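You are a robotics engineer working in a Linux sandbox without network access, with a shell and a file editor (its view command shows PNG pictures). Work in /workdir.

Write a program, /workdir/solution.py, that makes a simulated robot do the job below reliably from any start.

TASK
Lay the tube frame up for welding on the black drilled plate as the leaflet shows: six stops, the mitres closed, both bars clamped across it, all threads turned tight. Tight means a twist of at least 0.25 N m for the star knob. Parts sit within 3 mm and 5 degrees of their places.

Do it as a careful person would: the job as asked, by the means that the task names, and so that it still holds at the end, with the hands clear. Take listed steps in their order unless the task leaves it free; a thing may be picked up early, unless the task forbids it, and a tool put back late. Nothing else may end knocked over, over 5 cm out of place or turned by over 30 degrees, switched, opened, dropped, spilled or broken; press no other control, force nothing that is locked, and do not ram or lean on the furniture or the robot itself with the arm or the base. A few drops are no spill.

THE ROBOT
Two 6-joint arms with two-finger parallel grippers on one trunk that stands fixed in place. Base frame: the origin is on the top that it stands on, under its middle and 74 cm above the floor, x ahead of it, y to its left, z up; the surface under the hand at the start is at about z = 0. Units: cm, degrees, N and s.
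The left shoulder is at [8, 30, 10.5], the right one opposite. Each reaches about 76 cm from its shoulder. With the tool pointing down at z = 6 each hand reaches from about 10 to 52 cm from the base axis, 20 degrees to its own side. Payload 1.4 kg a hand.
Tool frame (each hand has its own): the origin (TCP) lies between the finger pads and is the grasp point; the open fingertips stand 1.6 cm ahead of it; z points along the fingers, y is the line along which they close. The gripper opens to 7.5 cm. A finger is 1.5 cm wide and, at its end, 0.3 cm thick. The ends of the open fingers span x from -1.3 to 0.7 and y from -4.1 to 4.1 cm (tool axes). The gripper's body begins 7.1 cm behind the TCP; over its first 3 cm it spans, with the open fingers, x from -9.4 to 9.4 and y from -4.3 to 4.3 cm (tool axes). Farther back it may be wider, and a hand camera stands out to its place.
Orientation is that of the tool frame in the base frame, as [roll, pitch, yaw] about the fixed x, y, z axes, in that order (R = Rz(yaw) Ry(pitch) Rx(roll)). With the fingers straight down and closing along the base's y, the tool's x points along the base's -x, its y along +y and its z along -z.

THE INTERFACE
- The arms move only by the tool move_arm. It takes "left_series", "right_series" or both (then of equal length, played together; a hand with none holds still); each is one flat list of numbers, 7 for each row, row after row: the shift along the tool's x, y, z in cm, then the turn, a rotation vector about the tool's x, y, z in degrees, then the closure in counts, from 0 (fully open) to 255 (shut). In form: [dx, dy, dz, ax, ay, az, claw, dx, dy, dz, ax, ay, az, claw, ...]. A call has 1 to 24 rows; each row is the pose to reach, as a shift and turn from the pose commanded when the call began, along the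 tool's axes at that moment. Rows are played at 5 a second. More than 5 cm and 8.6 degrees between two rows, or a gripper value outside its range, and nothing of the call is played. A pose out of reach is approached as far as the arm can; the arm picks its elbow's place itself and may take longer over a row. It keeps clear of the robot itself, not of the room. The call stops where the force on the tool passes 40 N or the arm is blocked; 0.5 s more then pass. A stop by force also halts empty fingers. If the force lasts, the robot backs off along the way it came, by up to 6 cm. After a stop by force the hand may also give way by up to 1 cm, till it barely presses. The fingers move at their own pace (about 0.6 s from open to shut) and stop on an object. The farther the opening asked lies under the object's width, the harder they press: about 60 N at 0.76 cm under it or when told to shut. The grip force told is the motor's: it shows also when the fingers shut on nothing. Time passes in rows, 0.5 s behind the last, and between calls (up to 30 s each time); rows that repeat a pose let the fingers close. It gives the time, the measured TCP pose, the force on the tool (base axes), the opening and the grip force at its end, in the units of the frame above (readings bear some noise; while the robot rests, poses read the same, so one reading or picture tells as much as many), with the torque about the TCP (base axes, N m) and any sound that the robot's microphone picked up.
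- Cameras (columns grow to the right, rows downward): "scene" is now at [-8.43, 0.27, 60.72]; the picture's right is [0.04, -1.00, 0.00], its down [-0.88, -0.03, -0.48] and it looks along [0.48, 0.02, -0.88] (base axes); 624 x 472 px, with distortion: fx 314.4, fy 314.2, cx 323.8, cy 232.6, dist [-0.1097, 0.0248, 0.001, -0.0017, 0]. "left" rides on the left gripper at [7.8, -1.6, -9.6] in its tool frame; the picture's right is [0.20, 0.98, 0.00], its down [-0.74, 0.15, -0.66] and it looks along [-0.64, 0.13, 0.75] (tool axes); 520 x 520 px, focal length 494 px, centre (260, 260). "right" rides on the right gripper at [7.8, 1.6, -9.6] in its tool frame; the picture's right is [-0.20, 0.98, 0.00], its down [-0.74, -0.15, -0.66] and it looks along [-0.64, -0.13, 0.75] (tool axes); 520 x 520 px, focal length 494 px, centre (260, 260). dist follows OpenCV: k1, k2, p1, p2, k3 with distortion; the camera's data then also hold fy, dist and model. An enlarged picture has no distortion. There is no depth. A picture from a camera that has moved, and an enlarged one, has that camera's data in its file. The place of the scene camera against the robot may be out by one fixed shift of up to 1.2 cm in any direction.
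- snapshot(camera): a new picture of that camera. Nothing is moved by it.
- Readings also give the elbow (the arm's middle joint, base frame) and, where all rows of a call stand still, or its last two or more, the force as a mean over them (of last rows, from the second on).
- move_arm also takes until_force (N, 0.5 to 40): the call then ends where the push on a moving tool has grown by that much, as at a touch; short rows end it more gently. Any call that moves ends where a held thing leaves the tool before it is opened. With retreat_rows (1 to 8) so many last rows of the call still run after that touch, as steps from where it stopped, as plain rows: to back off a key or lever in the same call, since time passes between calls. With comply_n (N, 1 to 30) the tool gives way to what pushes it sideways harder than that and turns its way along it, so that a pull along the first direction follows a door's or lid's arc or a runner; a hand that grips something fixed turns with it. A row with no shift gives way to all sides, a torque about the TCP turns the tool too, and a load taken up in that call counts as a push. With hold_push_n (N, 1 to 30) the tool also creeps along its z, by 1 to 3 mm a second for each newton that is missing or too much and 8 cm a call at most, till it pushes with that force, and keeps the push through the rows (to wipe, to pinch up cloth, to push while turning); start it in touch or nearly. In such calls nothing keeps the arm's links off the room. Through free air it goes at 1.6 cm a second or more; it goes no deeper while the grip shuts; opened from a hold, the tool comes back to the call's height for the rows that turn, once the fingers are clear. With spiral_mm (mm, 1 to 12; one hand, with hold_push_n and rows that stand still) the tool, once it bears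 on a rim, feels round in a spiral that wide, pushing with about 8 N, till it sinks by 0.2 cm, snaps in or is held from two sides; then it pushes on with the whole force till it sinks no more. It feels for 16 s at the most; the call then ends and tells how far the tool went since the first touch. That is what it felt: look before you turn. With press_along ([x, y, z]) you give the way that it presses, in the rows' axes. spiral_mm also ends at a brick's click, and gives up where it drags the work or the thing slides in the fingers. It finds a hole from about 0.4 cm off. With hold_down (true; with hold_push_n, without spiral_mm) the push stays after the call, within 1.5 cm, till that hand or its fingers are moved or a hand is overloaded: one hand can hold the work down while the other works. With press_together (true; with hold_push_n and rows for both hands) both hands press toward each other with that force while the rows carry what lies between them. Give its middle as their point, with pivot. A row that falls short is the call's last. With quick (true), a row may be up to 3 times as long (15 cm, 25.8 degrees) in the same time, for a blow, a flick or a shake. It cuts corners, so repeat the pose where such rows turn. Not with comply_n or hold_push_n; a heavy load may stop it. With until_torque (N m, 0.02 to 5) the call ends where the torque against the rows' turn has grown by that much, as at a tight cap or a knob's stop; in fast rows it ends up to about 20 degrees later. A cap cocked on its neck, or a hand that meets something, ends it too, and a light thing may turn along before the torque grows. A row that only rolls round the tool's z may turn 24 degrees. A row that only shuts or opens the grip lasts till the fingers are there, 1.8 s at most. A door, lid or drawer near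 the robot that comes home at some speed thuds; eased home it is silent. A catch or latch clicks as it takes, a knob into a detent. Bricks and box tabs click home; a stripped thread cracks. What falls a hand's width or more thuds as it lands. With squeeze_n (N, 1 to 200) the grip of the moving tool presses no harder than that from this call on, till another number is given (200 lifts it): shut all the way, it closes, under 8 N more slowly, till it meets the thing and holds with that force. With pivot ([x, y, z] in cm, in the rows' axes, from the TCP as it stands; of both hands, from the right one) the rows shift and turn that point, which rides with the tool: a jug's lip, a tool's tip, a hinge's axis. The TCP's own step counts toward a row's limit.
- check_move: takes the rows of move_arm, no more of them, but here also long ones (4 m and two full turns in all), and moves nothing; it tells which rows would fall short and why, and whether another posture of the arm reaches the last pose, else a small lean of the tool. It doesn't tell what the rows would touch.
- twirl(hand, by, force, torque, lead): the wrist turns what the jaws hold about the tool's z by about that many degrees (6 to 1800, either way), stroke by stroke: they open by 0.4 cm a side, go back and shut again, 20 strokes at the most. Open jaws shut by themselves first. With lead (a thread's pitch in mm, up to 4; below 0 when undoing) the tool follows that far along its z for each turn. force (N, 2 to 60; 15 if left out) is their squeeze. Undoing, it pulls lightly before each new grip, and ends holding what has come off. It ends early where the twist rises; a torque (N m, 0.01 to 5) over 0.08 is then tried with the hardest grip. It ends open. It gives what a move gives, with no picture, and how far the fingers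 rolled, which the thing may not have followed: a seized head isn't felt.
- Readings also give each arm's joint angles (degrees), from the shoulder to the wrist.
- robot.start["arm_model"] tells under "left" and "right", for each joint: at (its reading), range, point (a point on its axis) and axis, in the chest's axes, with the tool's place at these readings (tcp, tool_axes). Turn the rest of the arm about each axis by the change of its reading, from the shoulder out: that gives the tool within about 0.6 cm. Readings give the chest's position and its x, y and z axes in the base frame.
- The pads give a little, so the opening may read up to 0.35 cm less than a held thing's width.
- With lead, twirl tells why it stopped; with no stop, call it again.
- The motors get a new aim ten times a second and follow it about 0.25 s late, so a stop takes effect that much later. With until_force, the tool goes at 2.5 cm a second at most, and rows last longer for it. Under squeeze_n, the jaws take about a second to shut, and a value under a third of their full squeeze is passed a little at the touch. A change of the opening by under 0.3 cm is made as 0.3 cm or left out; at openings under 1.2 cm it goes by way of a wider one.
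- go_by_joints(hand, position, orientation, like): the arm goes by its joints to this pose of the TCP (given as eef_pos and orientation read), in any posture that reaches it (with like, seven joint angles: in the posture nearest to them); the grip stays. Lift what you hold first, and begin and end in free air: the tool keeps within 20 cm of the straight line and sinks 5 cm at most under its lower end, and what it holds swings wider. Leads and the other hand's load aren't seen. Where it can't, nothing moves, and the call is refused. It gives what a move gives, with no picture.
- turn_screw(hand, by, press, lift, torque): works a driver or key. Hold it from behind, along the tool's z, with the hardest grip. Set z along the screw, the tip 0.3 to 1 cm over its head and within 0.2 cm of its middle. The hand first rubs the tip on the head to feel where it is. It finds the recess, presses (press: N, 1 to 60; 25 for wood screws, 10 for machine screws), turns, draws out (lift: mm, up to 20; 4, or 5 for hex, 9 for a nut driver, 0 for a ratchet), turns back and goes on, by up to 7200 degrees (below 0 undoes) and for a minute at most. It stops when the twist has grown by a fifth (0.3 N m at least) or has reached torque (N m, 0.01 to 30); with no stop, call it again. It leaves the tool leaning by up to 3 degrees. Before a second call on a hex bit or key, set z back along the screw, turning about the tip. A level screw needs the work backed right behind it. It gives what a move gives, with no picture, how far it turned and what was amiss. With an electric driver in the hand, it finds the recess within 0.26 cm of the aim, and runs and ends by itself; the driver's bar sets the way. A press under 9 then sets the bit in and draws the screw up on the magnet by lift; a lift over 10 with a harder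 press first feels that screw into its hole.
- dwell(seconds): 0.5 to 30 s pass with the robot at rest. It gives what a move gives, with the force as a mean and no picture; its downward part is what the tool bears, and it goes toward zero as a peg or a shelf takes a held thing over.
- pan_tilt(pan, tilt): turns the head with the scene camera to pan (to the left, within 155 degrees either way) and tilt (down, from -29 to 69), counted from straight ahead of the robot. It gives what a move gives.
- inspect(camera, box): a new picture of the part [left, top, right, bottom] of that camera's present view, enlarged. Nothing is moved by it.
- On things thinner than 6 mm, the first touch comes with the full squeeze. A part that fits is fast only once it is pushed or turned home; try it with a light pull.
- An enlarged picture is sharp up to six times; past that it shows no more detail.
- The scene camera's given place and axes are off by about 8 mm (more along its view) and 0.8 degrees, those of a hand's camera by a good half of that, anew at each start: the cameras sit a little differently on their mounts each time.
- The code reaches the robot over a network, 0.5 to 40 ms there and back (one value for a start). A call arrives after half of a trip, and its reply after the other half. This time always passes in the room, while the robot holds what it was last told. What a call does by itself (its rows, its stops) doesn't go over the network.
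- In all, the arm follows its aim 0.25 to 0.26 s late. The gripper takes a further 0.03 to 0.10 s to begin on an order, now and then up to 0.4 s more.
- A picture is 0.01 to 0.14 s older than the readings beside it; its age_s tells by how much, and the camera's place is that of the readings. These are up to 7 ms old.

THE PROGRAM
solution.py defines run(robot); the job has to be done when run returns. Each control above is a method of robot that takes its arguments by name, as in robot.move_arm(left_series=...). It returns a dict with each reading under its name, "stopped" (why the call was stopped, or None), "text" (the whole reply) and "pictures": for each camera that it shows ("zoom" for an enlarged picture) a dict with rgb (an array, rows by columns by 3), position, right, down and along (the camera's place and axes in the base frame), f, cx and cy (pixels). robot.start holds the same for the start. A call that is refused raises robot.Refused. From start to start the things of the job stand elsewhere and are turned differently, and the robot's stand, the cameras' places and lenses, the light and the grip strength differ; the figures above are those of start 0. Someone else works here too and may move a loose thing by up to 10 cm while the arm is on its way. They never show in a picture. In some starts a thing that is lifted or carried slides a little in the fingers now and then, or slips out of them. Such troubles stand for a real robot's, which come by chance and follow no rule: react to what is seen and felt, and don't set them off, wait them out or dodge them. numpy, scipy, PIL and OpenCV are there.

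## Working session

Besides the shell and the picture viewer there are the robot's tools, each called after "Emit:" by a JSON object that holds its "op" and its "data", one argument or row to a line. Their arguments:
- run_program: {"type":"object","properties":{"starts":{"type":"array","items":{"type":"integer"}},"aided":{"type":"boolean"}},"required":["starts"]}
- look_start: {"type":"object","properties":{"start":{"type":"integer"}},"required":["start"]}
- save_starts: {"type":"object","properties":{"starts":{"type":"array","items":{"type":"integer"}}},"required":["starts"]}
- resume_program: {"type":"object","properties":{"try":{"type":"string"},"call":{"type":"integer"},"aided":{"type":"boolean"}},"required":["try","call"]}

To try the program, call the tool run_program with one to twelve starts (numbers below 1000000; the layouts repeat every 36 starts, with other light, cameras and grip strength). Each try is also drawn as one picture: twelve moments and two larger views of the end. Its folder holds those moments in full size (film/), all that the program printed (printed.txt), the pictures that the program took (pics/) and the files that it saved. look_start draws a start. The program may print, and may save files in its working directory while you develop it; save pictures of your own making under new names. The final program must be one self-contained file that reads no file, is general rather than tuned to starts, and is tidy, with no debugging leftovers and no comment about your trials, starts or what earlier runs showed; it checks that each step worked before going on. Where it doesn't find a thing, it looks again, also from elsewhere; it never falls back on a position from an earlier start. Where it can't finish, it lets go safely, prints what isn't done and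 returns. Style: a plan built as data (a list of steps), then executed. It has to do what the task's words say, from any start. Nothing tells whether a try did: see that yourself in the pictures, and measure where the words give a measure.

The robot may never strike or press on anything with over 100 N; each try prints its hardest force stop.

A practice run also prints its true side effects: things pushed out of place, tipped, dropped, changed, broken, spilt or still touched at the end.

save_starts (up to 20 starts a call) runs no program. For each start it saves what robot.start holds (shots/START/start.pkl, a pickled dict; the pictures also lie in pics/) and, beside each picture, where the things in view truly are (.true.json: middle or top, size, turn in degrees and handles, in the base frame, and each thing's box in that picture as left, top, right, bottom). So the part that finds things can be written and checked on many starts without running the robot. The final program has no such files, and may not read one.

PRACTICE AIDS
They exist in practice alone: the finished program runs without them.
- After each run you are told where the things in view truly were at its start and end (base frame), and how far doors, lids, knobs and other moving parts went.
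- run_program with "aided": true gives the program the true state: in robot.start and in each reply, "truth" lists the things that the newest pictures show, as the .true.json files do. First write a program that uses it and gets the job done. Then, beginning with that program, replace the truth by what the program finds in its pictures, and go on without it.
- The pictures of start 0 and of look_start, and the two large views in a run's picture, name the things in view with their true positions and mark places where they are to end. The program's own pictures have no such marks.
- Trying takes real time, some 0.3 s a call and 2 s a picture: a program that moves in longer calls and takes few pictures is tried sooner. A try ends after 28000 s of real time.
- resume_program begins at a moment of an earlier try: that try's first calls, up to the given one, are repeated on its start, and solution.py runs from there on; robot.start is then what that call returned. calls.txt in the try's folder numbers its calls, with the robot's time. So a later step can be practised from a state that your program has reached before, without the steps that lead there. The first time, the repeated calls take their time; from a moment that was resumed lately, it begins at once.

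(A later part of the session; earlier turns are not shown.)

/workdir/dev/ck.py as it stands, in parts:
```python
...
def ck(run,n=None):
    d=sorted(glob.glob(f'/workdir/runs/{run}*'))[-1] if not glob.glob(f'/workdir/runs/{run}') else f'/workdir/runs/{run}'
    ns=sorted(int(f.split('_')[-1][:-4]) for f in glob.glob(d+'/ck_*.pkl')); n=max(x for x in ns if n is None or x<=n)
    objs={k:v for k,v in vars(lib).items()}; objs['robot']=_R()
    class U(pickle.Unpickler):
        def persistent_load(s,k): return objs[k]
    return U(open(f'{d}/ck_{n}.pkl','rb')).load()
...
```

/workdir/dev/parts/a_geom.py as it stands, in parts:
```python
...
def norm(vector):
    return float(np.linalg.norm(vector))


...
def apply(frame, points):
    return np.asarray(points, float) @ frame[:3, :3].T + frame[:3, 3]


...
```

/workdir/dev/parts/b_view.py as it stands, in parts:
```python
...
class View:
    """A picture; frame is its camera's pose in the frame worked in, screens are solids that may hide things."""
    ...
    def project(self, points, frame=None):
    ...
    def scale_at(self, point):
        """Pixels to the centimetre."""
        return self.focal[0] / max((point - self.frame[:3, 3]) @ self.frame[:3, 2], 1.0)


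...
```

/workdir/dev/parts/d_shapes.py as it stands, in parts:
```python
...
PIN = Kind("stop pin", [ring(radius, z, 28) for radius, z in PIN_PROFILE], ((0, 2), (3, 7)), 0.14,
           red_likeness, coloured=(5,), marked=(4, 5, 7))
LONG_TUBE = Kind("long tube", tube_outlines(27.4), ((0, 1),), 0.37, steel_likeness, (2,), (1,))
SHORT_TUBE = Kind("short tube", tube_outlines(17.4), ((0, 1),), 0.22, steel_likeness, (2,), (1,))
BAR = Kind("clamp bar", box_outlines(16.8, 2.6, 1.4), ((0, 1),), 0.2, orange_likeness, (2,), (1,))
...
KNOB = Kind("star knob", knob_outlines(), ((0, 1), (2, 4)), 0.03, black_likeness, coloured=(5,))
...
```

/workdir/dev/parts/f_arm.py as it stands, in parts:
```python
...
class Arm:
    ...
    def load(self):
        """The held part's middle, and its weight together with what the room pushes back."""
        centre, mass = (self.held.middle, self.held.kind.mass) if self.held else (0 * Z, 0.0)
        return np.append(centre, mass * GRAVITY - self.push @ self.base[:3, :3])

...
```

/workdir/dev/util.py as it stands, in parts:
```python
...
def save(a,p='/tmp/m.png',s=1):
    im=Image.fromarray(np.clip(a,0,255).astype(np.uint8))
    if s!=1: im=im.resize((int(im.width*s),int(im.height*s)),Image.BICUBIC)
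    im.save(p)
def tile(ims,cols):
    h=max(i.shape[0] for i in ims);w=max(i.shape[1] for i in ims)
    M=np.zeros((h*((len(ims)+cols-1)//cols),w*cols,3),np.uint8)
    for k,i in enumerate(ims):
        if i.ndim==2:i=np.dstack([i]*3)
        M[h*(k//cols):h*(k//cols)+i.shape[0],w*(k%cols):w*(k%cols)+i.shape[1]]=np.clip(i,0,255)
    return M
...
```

View /tmp/m.png

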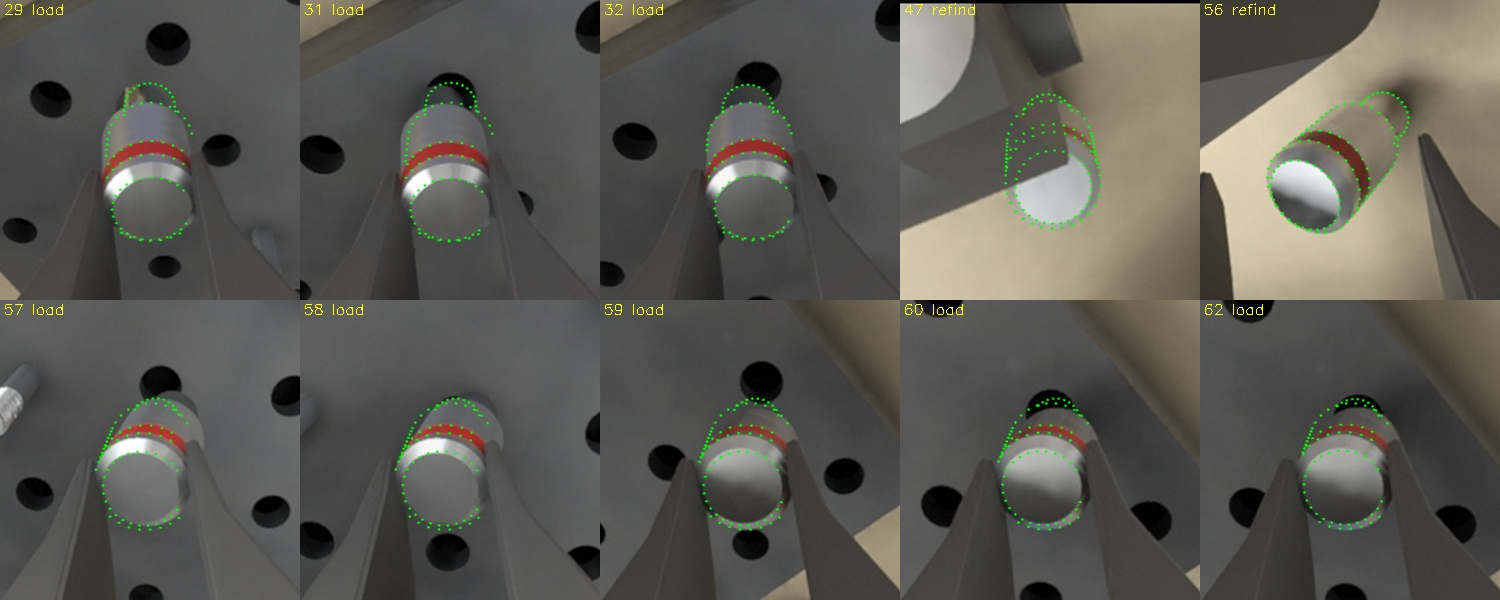

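```bash
cd /workdir/runs/048_start165; grep -n "STEP 7" trace.txt | head -1; grep -v "^\[[0-9]*\] truth" trace.txt | cut -c1-230 | grep -v "push \|holes " | awk '/STEP 7/{f=1} f' | head -n 120
```

```text
191:[329] STEP 7 lay the short tubes 471.00 584.00
[329] STEP 7 lay the short tubes 471.00 584.00
[329] carry short tube left 1 13.87 [ 5.98 51.5  -0.01] [ 0.   12.45  4.5 ] [   1.   21.  102.   62.  -20. -104.] [-50.  47.  50.  72.  15.  42.] 5.30
[337] refind short  m0.78 s1.00 c0.94 v0.55 #93 [ 0.08 -0.54 -0.26]
[337] sized short  m0.78 s1.00 c0.94 v0.55 0.75 (np.float64(0.57), 0.57, np.float64(0.25)) (np.float64(1.0), 0.96, np.float64(0.75))
[338] TEXT check_move ['every row is in reach']
[341] refind short  m0.72 s0.90 c0.95 v0.61 #94 [0.01 0.2  0.17]
[341] sized short  m0.72 s0.90 c0.95 v0.61 0.75 (np.float64(0.64), 0.64, np.float64(0.35)) (np.float64(0.9), 0.96, np.float64(0.71))
[341] miss [ 0.12 -0.01 -0.37]
[344] refind short  m0.75 s0.95 c0.96 v0.59 #95 [0.01 0.33 0.14]
[344] sized short  m0.75 s0.95 c0.96 v0.59 0.75 (np.float64(0.66), 0.62, np.float64(0.25)) (np.float64(0.95), 0.96, np.float64(0.75))
[344] miss [ 0.2   0.02 -0.02]
[345] grip 2.48 56.80
[349] ends short  m0.00 s0.57 c0.00 v0.00 #96 0.69
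[349] load short  m0.00 s1.00 c0.00 v0.00 #97 [-0.1  -0.05 -0.2  -0.57  1.19  0.28]
[352] ends short  m0.00 s0.85 c0.00 v0.00 #98 0.73
[352] load short  m0.00 s0.88 c0.00 v0.00 #99 [-0.01 -0.02 -0.07 -0.02 -0.18  0.13]
[352] aim [-0.33 -0.1  -0.21] [ 0.1  -0.16 -0.11 -0.11  0.18  0.15]
[355] ends short  m0.00 s0.85 c0.00 v0.00 #100 0.75
[355] load short  m0.00 s0.96 c0.00 v0.00 #101 [-0.02  0.02 -0.09  0.1  -0.22 -0.28]
[355] aim [-0.01  0.17  0.06] [ 0.02  0.09 -0.51 -0.01  0.12 -0.04]
[356] enter [ 0.31 -0.22  0.03] [1.3, -2.7, -1.3]
[360] level [-0.4   0.12  1.13] [ 0.75 -0.41  0.17] [2.7, -2.6, -1.0]
[361] down [-0.08 -0.03  0.07] [-0.9, 0.0, 0.2]
[363] ends short  m0.00 s0.89 c0.00 v0.00 #102 0.50
[363] load short  m0.00 s1.00 c0.00 v0.00 #103 [ 0.03  0.04  0.08  0.19 -0.89  0.42]
[364] work [0.1  0.05] [0. 0.]
[365] work [0.14 0.03] [0.04 0.04]
[366] work [0.08 0.07] [0.09 0.07]
[367] work [0.05 0.07] [0.13 0.14]
[368] work [ 0.08 -0.03] [0.15 0.21]
[369] work [-0.01  0.09] [0.18 0.18]
[370] work [0.02 0.07] [0.18 0.26]
[375] measure short  m0.58 s1.00 c0.99 v0.27 #104 #105 [ 0.09  0.01 -0.02 -0.   -0.03  0.18]
[375] carry short tube left None 20.88 [ 3.67 35.78 -0.  ] [-3.36 28.49  0.  ] [-22.  21. 101.  50.   3.  14.] [-37.  16. 107.  50.   5.  31.] 5.30
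[378] refind short  m0.80 s1.00 c0.85 v0.64 #106 [ 0.24 -0.08 -0.1 ]
[378] sized short  m0.80 s1.00 c0.85 v0.64 0.75 (np.float64(0.98), 0.85, np.float64(0.75)) (np.float64(0.47), 0.5, np.float64(0.25))
[379] TEXT check_move ['every row is in reach']
[382] refind short  m0.77 s0.94 c0.87 v0.74 #107 [ 0.05  0.04 -0.  ]
[382] sized short  m0.77 s0.94 c0.87 v0.74 0.75 (np.float64(0.99), 0.87, np.float64(0.75)) (np.float64(0.51), 0.55, np.float64(0.29))
[382] miss [-0.11  0.01 -0.07]
[383] grip 2.48 56.80
[386] TEXT move_arm ['stopped in row 1 (left hand): the held thing left the tool; the commanded pose is now the measured one']
[386] SETBACK the left arm was stopped: stopped in row 1 (left hand): the held thing left the tool; the commanded pose is now the measured one
[407] head stop p m0.89 s0.95 c0.98 v0.72 #108 [-0.04  0.02  0.07 -0.4  -0.64  0.  ]
[408] head stop p m0.84 s0.90 c0.98 v0.71 #109 [-0.01  0.01  0.02 -0.46 -0.41  0.  ]
[409] head stop p m0.80 s0.90 c0.93 v0.55 #110 [-0.02  0.02  0.12 -0.25 -0.64  0.  ]
[410] head stop p m0.81 s0.91 c0.93 v0.55 #111 [-0.02 -0.01  0.04 -0.43 -0.6   0.  ]
[411] head stop p m0.87 s0.90 c0.97 v0.85 #112 [-0.08  0.02  0.19 -0.25 -0.89  0.  ]
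[412] head stop p m0.89 s0.95 c0.98 v0.72 #113 [-0.03  0.03  0.04 -0.22 -0.54  0.  ]
[414] head long t m0.71 s0.99 c1.00 v0.38 #114 #115 [ 0.16 -0.05 -0.    0.09 -0.01 -0.37]
[416] head long t m0.73 s1.00 c0.99 v0.40 #116 #117 [-0.06 -0.16 -0.    0.01  0.03  0.17]
[417] head short  m0.63 s1.00 c0.99 v0.42 #118 [ 0.09  0.01 -0.01 -0.01  0.    0.16]
[417] stock [('blue b', 28.7, -44.9, 1.4, 0, 0.84), ('clamp ', 32.6, -53.2, 0.7, 0, 0.81), ('clamp ', 13.8, -60.0, 0.6, 0, 0.48), ('star k', 50.1, -41.3, 1.5, 0, 0.84)] {'short tube': 1, 'star knob': 1}
[417] pano 119
[417] STEP 6 true up the long tubes 690.80 678.50
[422] refind long t m0.79 s1.00 c0.99 v0.59 #120 [ 0.08 -0.02  0.02]
[422] sized long t m0.79 s1.00 c0.99 v0.59 0.75 (np.float64(0.72), 0.94, np.float64(0.29)) (np.float64(0.84), 0.97, np.float64(0.54))
[423] TEXT check_move ['every row is in reach']
[426] refind long t m0.71 s0.95 c0.98 v0.44 #121 [-0.04 -0.   -0.04]
[426] sized long t m0.71 s0.95 c0.98 v0.44 0.75 (np.float64(0.81), 0.95, np.float64(0.33)) (np.float64(0.74), 0.94, np.float64(0.5))
[426] miss [0.03 0.1  0.05]
[427] grip 2.45 57.20
[430] ends long t m0.00 s0.98 c0.00 v0.00 #122 #123 0.75
[430] load long t m0.00 s0.76 c0.00 v0.00 #124 [-0.01 -0.02 -0.06  0.05  0.31  0.09]
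[434] ends long t m0.00 s1.00 c0.00 v0.00 #125 #126 0.75
[434] load long t m0.00 s0.81 c0.00 v0.00 #127 [ 0.04  0.   -0.04 -0.12 -0.45 -0.07]
[434] settle [-0.03  0.05 -0.07 -0.13  0.39  0.  ]
[440] measure long t m0.74 s0.99 c1.00 v0.45 #128 #129 #130 [-0.04 -0.08 -0.02  0.07  0.05 -0.1 ]
[440] STEP 7 lay the short tubes 690.80 732.40
[443] sized short  m0.54 s0.86 c0.96 v0.51 0.46 (np.float64(0.54), 0.71, np.float64(0.29)) (np.float64(0.78), 0.75, np.float64(0.5))
[443] sized short  m0.46 s0.62 c0.98 v0.41 0.75 (np.float64(0.71), 0.98, np.float64(0.75)) (np.float64(0.55), 0.99, np.float64(0.5))
[443] search right [16.04  9.21  0.  ] [] {'short tube': 1, 'star knob': 1}
[446] search right [-21.59 -35.12   0.  ] [] {'short tube': 1, 'star knob': 1}
[449] sized short  m0.51 s0.73 c0.99 v0.33 0.75 (np.float64(0.77), 0.99, np.float64(0.75)) (np.float64(0.38), 0.73, np.float64(0.29))
[449] search right [ 22.35 -13.8    0.  ] [] {'short tube': 1, 'star knob': 1}
[452] search right [-29.34  54.1    0.  ] [] {'short tube': 1, 'star knob': 1}
[459] search left [-12.76   0.15   0.  ] [] {'short tube': 1, 'star knob': 1}
[461] sized short  m0.49 s0.80 c0.99 v0.67 0.33 (np.float64(0.66), 0.91, np.float64(0.22)) (np.float64(0.55), 0.74, np.float64(0.36))
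[461] search left [12.95 -1.62  0.  ] [] {'short tube': 1, 'star knob': 1}
[464] sized short  m0.61 s0.94 c0.95 v0.49 0.50 (np.float64(0.92), 0.99, np.float64(0.5)) (np.float64(0.63), 0.8, np.float64(0.25))
[464] sized short  m0.45 s0.57 c0.99 v0.60 0.75 (np.float64(0.54), 0.99, np.float64(0.75)) (np.float64(0.51), 0.99, np.float64(0.5))
[464] search left [11.02 29.87  0.  ] [('short tube', [1.5, 38.5, 1.2], 0.61)] {'short tube': 1, 'star knob': 1}
[466] search left [-18.27 -31.96   0.  ] [] {'short tube': 1, 'star knob': 1}
[473] search right [-32.31 -53.61   0.  ] [] {'short tube': 1, 'star knob': 1}
[476] search right [ 16.81 -51.12   0.  ] [] {'short tube': 1, 'star knob': 1}
[479] sized short  m0.52 s0.79 c0.96 v0.69 0.40 (np.float64(0.7), 0.96, np.float64(0.4)) (np.float64(0.46), 0.61, np.float64(0.25))
[479] search right [-3.12 59.16  0.  ] [] {'short tube': 1, 'star knob': 1}
[481] search right [ 22.39 -26.32   0.  ] [] {'short tube': 1, 'star knob': 1}
[483] search right [-29.26  31.1    0.  ] [] {'short tube': 1, 'star knob': 1}
[490] search left [40.19 53.21  0.  ] [] {'short tube': 1, 'star knob': 1}
[496] search right [ -7.53 -29.82   0.  ] [] {'short tube': 1, 'star knob': 1}
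[498] search right [  5.57 -72.37   0.  ] [] {'short tube': 1, 'star knob': 1}
[498] carry short tube left None 21.19 [ 1.47 38.52 -0.05] [-3.37 31.49  0.  ] [-19.  15. 109.  48.   2.   8.] [-33.  13. 112.  51.   7.  46.] 5.30
[506] refind short  m0.55 s0.89 c0.96 v0.64 #131 [ 0.28 -0.2  -0.02]
[506] sized short  m0.55 s0.89 c0.96 v0.64 0.33 (np.float64(0.85), 0.96, np.float64(0.33)) (np.float64(0.61), 0.67, np.float64(0.25))
[507] TEXT check_move ['every row is in reach']
[510] refind short  m0.57 s0.89 c0.94 v0.71 #132 [-0.19  0.09 -0.05]
[510] sized short  m0.57 s0.89 c0.94 v0.71 0.38 (np.float64(0.87), 0.94, np.float64(0.42)) (np.float64(0.6), 0.7, np.float64(0.25))
[510] miss [0.2  0.09 0.06]
[511] grip 2.45 56.80
[516] ends short  m0.00 s0.00 c0.00 v0.00 #133 0.25
[516] load short  m0.00 s0.76 c0.00 v0.00 #134 [-0.01  0.   -0.09 -1.16  0.09  0.59]
[520] carry short tube right 0 11.87 [-3.37 31.49  0.  ] [  0.   -12.45   4.5 ] [ 60.  53.  49.  60. -14. -37.] [ -2.   0. 116.  42.  -1.   3.] 5.30
[529] refind short  m0.50 s0.87 c0.96 v0.58 #135 [0.25 0.16 0.28]
[529] sized short  m0.50 s0.87 c0.96 v0.58 0.29 (np.float64(0.81), 0.96, np.float64(0.29)) (np.float64(0.6), 0.64, np.float64(0.25))
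[530] TEXT check_move ['every row is in reach']
[533] refind short  m0.49 s0.87 c0.96 v0.61 #136 [-0.04  0.1  -0.11]
[533] sized short  m0.49 s0.87 c0.96 v0.61 0.25 (np.float64(0.82), 0.96, np.float64(0.29)) (np.float64(0.66), 0.65, np.float64(0.25))
[533] miss [-0.09 -0.13 -0.15]
[534] grip 2.45 56.50
[539] ends short  m0.00 s0.66 c0.00 v0.00 #137 0.35
[539] load short  m0.00 s0.70 c0.00 v0.00 #138 [ 0.08 -0.05  0.22 -1.55  0.3   0.64]
[542] ends short  m0.00 s0.59 c0.00 v0.00 #139 0.48
[542] load short  m0.00 s0.80 c0.00 v0.00 #140 [ 0.02  0.    0.06 -0.19 -1.07 -0.04]
[542] aim [-0.07  0.01 -0.07] [-0.04 -0.11  0.12 -0.24  0.16  0.04]
[543] enter [-0.04  0.14 -0.01] [3.0, -0.4, -1.0]
[545] level [ 0.03 -0.2   2.12] [-0.47 -2.58  0.1 ] [-2.8, -0.2, 8.7]
[548] ends short  m0.00 s0.59 c0.00 v0.00 #141 0.33
[548] load short  m0.00 s0.78 c0.00 v0.00 #142 [ 0.01  0.    0.02  0.   -0.17 -0.05]
[551] ends short  m0.00 s0.62 c0.00 v0.00 #143 0.52
```

```bash
cd /workdir/runs/048_start165; grep "^\[417\] truth" trace.txt | cut -c1-900; cd /workdir/dev; python3 -c "
import cv2,numpy as np
R='/workdir/runs/048_start165/tr/'
ims=[cv2.imread(R+f'{n:03d}.jpg') for n in (131,134,135,137,138)]
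p=cv2.imread(R+'pano119.jpg'); print(p.shape); h,w=p.shape[:2]
p=cv2.resize(p[int(h*0.1):int(h*0.75),0:int(w*0.7)],(1500,int(1500*0.65*h/(0.7*w))))
cv2.imwrite('/tmp/m.png',np.vstack([p,np.hstack(ims)]))"
```

```text
[417] truth [('stop p', 44.5, -9.0, 5.0, -30.0, 0), ('stop p', 44.5, -29.0, 5.0, 141.0, 0), ('stop p', 34.5, -4.0, 5.0, 12.0, 0), ('stop p', 24.5, -9.0, 5.0, 34.0, 0), ('stop p', 34.5, -34.0, 5.0, 144.0, 0), ('long m', 42.0, -18.9, 5.8, 90.0, 0), ('long m', 26.9, -19.0, 5.8, -90.0, 0), ('short ', 38.7, 19.2, 1.3, -5.0, 90), ('short ', 34.3, -6.6, 5.8, -180.0, 0), ('orange', 34.0, -53.7, 0.7, -82.0, 0), ('orange', 15.2, -60.5, 0.7, 94.0, 0), ('star k', 51.4, -41.7, 1.5, 115.0, 0), ('star k', 44.1, -47.4, 1.5, 172.0, 0)]
(1463, 2151, 3)
```

View /tmp/m.png

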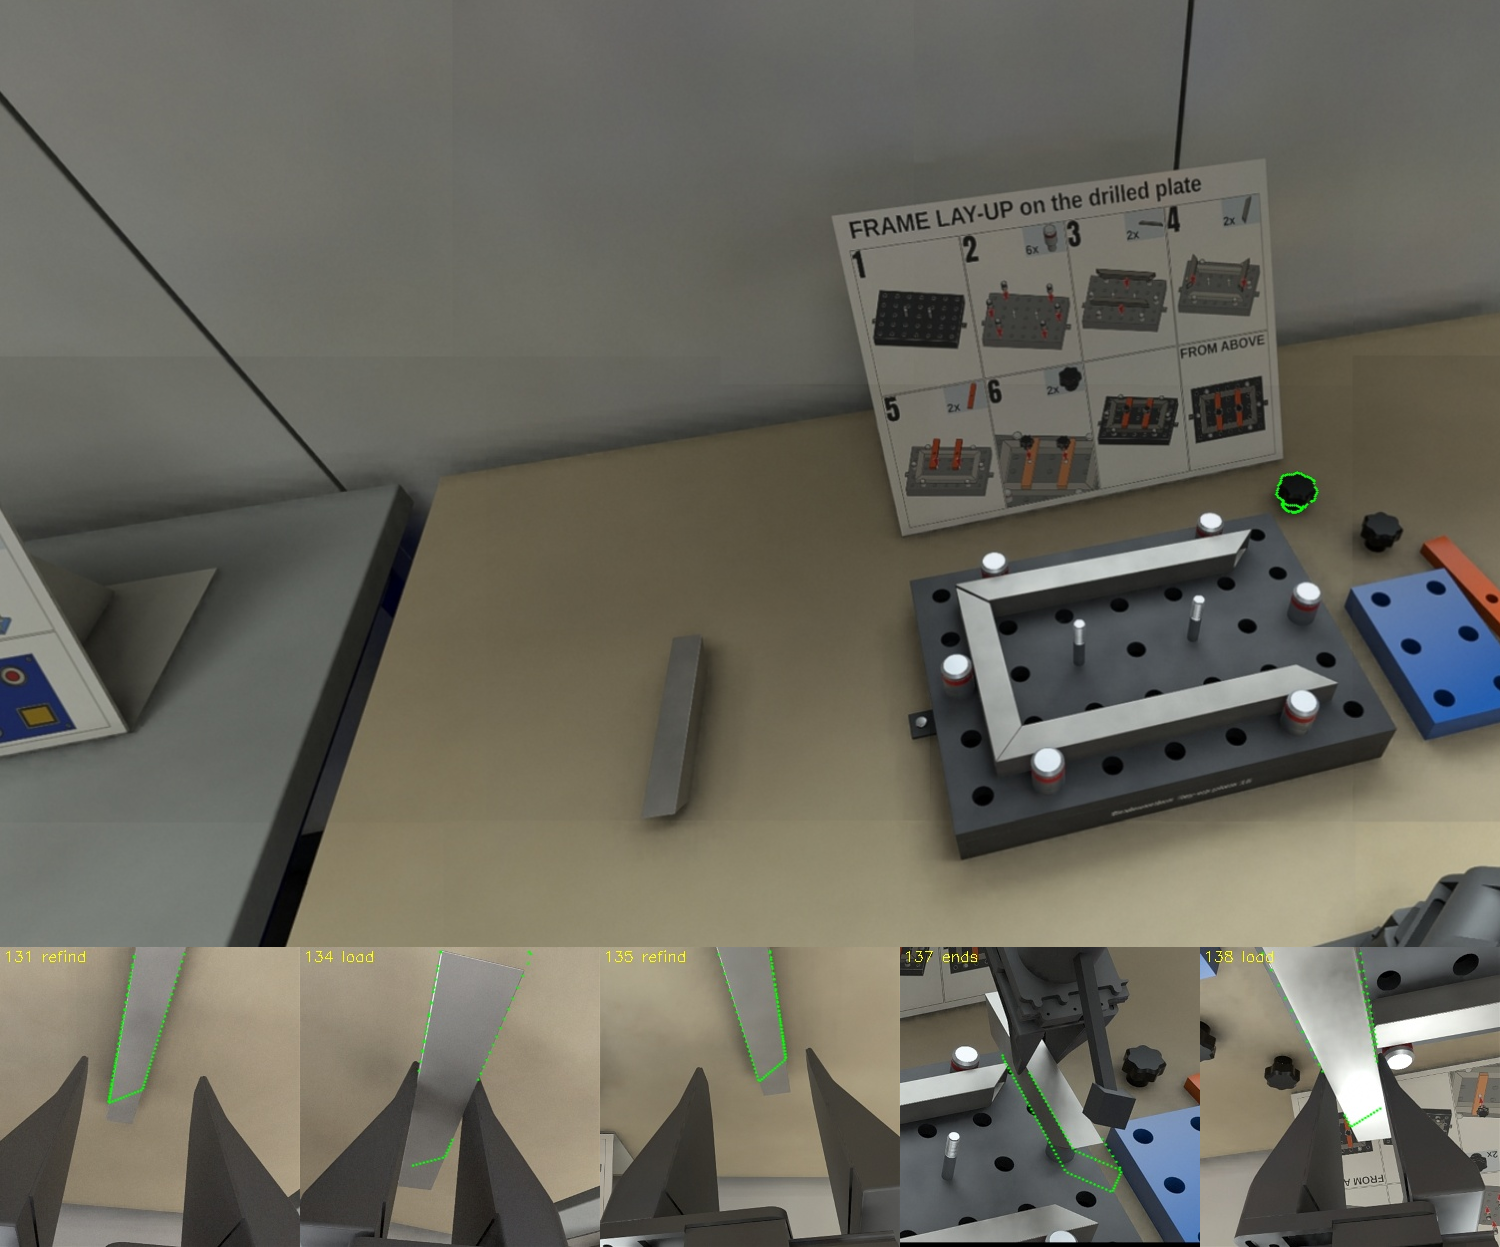

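```bash
cd /workdir/dev; cat lib.py ck.py; cat > dl.py <<'E'
import glob,pickle,numpy as np,sys
sys.path.insert(0,'.')
def drops():
    for d in sorted(glob.glob('/workdir/runs/04[78]_start*')):
        fs=sorted(glob.glob(d+'/drop_*.pkl'),key=lambda f:int(f.split('_')[-1][:-4]))
        for f in fs: yield d,int(f.split('_')[-1][:-4])
if __name__=='__main__':
    import lib,__main__
    for k in dir(lib): 
        if not k.startswith('__'): setattr(__main__,k,getattr(lib,k))
    prev=None;pd=None
    for d,n in drops():
        D=pickle.load(open(f'{d}/drop_{n}.pkl','rb')); T=[t for t in D['truth'] if 'leaf' not in t['name']]
        if d!=pd: prev=T; pd=d; print(d[-8:],end=' '); print(list(T[0].keys()) if 'start126' in d else '');continue
        new=[t for t in T if not any(p['name']==t['name'] and np.linalg.norm(np.array(p['centre'])-t['centre'])<0.6 for p in prev)]
        print('  ',n,D['kind'],[(t['name'][:9],t['centre'],t['yaw'],t.get('tilt')) for t in new])
        prev=T+[p for p in prev]
E
OMP_NUM_THREADS=1 python3 dl.py
```

```text
import glob
for _f in sorted(glob.glob('/workdir/dev/parts/*.py')):
    exec(compile(open(_f).read(),_f,'exec'))
from util import *
from lib import *
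import lib,sys
sys.modules.setdefault('__main__')
class _R:
    class Refused(Exception): pass
    n=0
def trace(*a): pass
def checkpoint(*a): pass
lib.trace=trace; lib.checkpoint=checkpoint
def ck(run,n=None):
    d=sorted(glob.glob(f'/workdir/runs/{run}*'))[-1] if not glob.glob(f'/workdir/runs/{run}') else f'/workdir/runs/{run}'
    ns=sorted(int(f.split('_')[-1][:-4]) for f in glob.glob(d+'/ck_*.pkl')); n=max(x for x in ns if n is None or x<=n)
    objs={k:v for k,v in vars(lib).items()}; objs['robot']=_R()
    class U(pickle.Unpickler):
        def persistent_load(s,k): return objs[k]
    return U(open(f'{d}/ck_{n}.pkl','rb')).load()
def bench(s):
    objs={k:v for k,v in vars(lib).items()}; objs['robot']=_R()
    class U(pickle.Unpickler):
        def persistent_load(s,k): return objs[k]
    return U(open(f'/workdir/dev/b/{s}.pkl','rb')).load()
def survey_view(run,b,first):
    from util import load
    d=f'/workdir/runs/{run}'; v=stitch(b.head.wide,[View(load(f'{d}/pics/{first+k:03d}_zoom.png')) for k in range(12)],3); v.frame=b.head.fix@v.told
    v.screens=b.screens()+[pl for p in b.parts() for pl in p.solids]; return v
start126 ['name', 'centre', 'size', 'yaw', 'tilt', 'foot_top_z']
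   470 star knob [('star knob', [36.0, -6.6, 6.0], 55.0, 0)]
start159 
   466 clamp bar [('orange cl', [35.1, -13.8, 2.7], 15.0, 14)]
   500 star knob [('star knob', [18.7, 1.5, 1.5], -86.0, 180)]
   535 star knob [('star knob', [13.0, -9.3, 1.5], 159.0, 180)]
   570 clamp bar [('orange cl', [45.0, -16.3, 0.7], 149.0, 0)]
start162 
   297 long tube [('long mitr', [42.1, 14.9, 5.8], -114.0, 90)]
   329 star knob [('star knob', [32.5, -36.4, 2.9], -117.0, 0)]
   366 star knob [('star knob', [44.1, 0.3, 6.0], 15.0, 68)]
start165 
   743 star knob [('short mit', [-39.4, -97.1, -72.7], -153.0, 90), ('star knob', [45.3, -34.7, 6.0], 155.0, 0)]
   773 clamp bar [('orange cl', [34.3, -39.1, 1.1], -89.0, 160)]
start169 
start170 
   264 long tube [('long mitr', [31.4, 13.9, 5.8], -87.0, 90)]
   297 star knob [('star knob', [40.3, -5.7, 6.2], -8.0, 60)]
   335 star knob [('star knob', [13.9, 20.7, 1.5], 121.0, 180)]
   366 long tube [('long mitr', [42.6, 35.2, 4.2], -95.0, 167)]
   400 clamp bar [('orange cl', [34.8, 10.9, 7.8], 3.0, 90)]
   433 short tube [('short mit', [36.5, 0.7, 8.6], -2.0, 3)]
   468 clamp bar [('orange cl', [42.0, 0.7, 10.8], 49.0, 3)]
   500 short tube [('short mit', [41.2, 52.2, 1.3], -9.0, 0)]
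start171 
   524 star knob [('orange cl', [10.6, -68.8, 0.7], 64.0, 0), ('star knob', [20.4, -49.7, 1.5], 61.0, 0)]
   555 star knob [('star knob', [33.3, -59.3, 1.5], 105.0, 180)]
   586 clamp bar [('orange cl', [36.4, -39.5, 1.5], -90.0, 68)]
start173 
   358 short tube [('short mit', [38.9, 18.7, 1.3], 162.0, 90)]
   392 star knob [('star knob', [34.5, -14.0, 10.8], -31.0, 0)]
   424 star knob [('star knob', [41.5, -25.7, 6.0], -21.0, 0)]
   457 clamp bar [('orange cl', [46.0, -25.3, 5.2], -78.0, 0), ('star knob', [40.6, -35.0, 2.0], 126.0, 90)]
   492 short tube [('short mit', [39.0, 30.4, 1.3], 93.0, 0)]
start174 
   306 star knob [('long mitr', [46.9, 37.0, 1.3], 1.0, 0), ('star knob', [39.5, 0.8, 6.0], 71.0, 180)]
   339 star knob [('star knob', [50.3, -16.3, 1.5], 37.0, 180)]
   370 long tube [('long mitr', [39.8, 19.8, 5.8], 95.0, 0)]
   406 clamp bar [('orange cl', [39.0, -11.3, 3.1], -74.0, 17)]
   437 short tube [('short mit', [10.0, 56.6, 1.3], 47.0, 0)]
   471 clamp bar [('orange cl', [33.6, 13.4, 6.7], -104.0, 170)]
   502 short tube [('short mit', [33.1, 50.4, 1.3], -166.0, 0)]
start176 
   396 short tube [('short mit', [28.9, -6.3, 7.3], -3.0, 12)]
   429 star knob [('star knob', [48.1, -12.3, 1.5], 172.0, 180)]
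   464 star knob [('star knob', [40.5, -26.2, 1.5], 65.0, 180)]
   497 clamp bar [('orange cl', [40.0, -23.0, 2.2], 109.0, 10)]
   530 short tube [('short mit', [30.5, 40.8, 1.3], -49.0, 0)]
   564 clamp bar [('orange cl', [30.2, -1.6, 7.7], 104.0, 0)]
start177 
   293 long tube [('long mitr', [30.5, 1.7, 5.8], -93.0, 0)]
   328 star knob [('star knob', [26.4, 35.8, 2.0], -140.0, 90)]
   377 long tube [('long mitr', [39.7, 37.9, 1.3], 103.0, 180), ('star knob', [50.4, -29.8, 1.5], 82.0, 0)]
   410 clamp bar [('orange cl', [33.4, -2.5, 7.3], -65.0, 15)]
   443 clamp bar [('orange cl', [45.8, -0.3, 6.1], 0.0, 93)]
   476 short tube [('short mit', [44.7, 27.7, 1.3], -76.0, 0)]
start178 
   469 clamp bar [('orange cl', [34.5, -34.0, 7.7], 90.0, 0)]
   500 star knob [('star knob', [40.3, -62.6, 1.7], -59.0, 60)]
   534 star knob [('star knob', [23.7, -2.7, 1.5], -159.0, 180)]
   566 clamp bar [('orange cl', [38.3, -37.4, 7.1], 79.0, 13)]
start179 
   393 short tube [('short mit', [41.4, 46.1, 1.3], 11.0, 0)]
   427 star knob [('star knob', [36.9, -13.0, 4.3], -118.0, 0)]
   461 star knob [('star knob', [43.0, -29.8, 1.5], 128.0, 180)]
   495 clamp bar [('long mitr', [41.4, 11.0, 5.8], 87.0, 0), ('orange cl', [33.0, 0.6, 6.5], -49.0, 11)]
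   526 short tube [('short mit', [45.5, 41.0, 1.3], -167.0, 0)]
   562 clamp bar [('orange cl', [34.8, 11.7, 7.7], -88.0, 180)]
```

```bash
cd /workdir/dev; cat > dl.py <<'E'
from ck import *
import __main__,os
for k in dir(lib):
    if not k.startswith('__') and not hasattr(__main__,k): setattr(__main__,k,getattr(lib,k))
NAMES={'stop p':PIN,'long m':LONG_TUBE,'short ':SHORT_TUBE,'orange':BAR,'star k':KNOB}
def drops():
    prev=None;pd=None
    for d in sorted(glob.glob('/workdir/runs/04[78]_start*')):
        for f in sorted(glob.glob(d+'/drop_*.pkl'),key=lambda f:int(f.split('_')[-1][:-4])):
            n=int(f.split('_')[-1][:-4]); D=pickle.load(open(f,'rb')); T=[t for t in D['truth'] if 'leaf' not in t['name']]
            if d!=pd: prev=T; pd=d; continue
            new=[t for t in T if NAMES[t['name'][:6]].name==D['kind'] and not any(p['name']==t['name'] and np.linalg.norm(np.array(p['centre'])-t['centre'])<0.6 for p in prev)]
            prev=T+prev
            if new: yield d,n,new[0],D
def scene(d,n,D):
    b=ck(os.path.basename(d),n); v=View.__new__(View); v.__dict__.update(D['view']); v.rgb=cv2.imread(f'{d}/drop_{n}.png')[...,::-1].copy(); return b,v
def true_mid(b,t):
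    return apply(b.base,t['centre'])
def crop(v,p,half,size=190,g=0.7):
    s=v.scale_at(p); z=size/(2*half*s); c=v.project(p)
    M=np.array([[z,0,size/2-z*c[0]],[0,z,size/2-z*c[1]]]); im=cv2.warpAffine(v.rgb,M,(size,size),flags=cv2.INTER_CUBIC); return (255*(im/255)**g).astype(np.uint8),M
if __name__=='__main__':
    ims=[]
    for d,n,t,D in drops():
        if D['kind']!='star knob': continue
        b,v=scene(d,n,D); im,_=crop(v,true_mid(b,t),6); cv2.putText(im,f"{d[-3:]}/{n} t{t['tilt']}",(3,14),0,0.45,(255,255,0),1); ims.append(im)
    save(tile(ims,8))
E
OMP_NUM_THREADS=1 python3 dl.py
```

```text
(no output)
```

View /tmp/m.png

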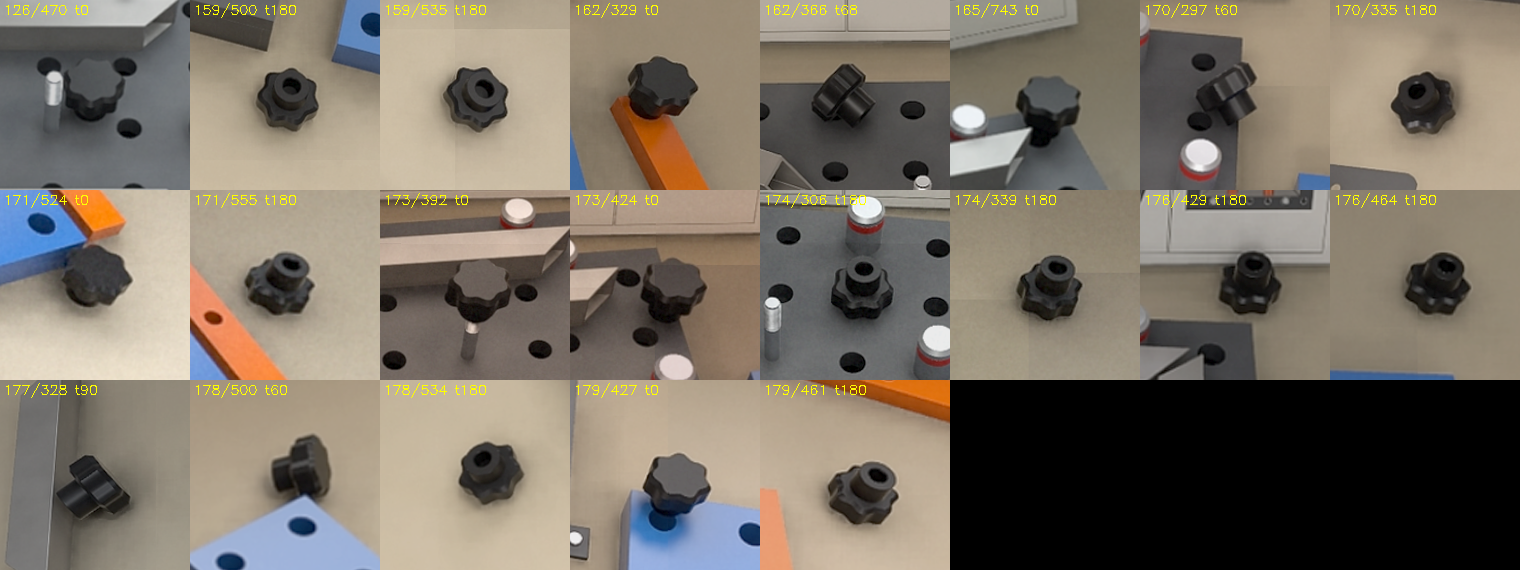

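```bash
cd /workdir/dev; cat > /tmp/a.py <<'E'
import sys; sys.path.insert(0,'/workdir/dev')
from dl import *
ims=[]
for d,n,t,D in drops():
    if D['kind']=='star knob' or (t['tilt'] in (0,180) and t['centre'][2]<1.5): continue
    b,v=scene(d,n,D); im,_=crop(v,true_mid(b,t),15 if 'long' in D['kind'] else 11,250); cv2.putText(im,f"{d[-3:]}/{n} t{t['tilt']} z{t['centre'][2]}",(3,14),0,0.45,(255,255,0),1); ims.append(im)
save(tile(ims,6))
E
OMP_NUM_THREADS=1 python3 /tmp/a.py
```

```text
(no output)
```

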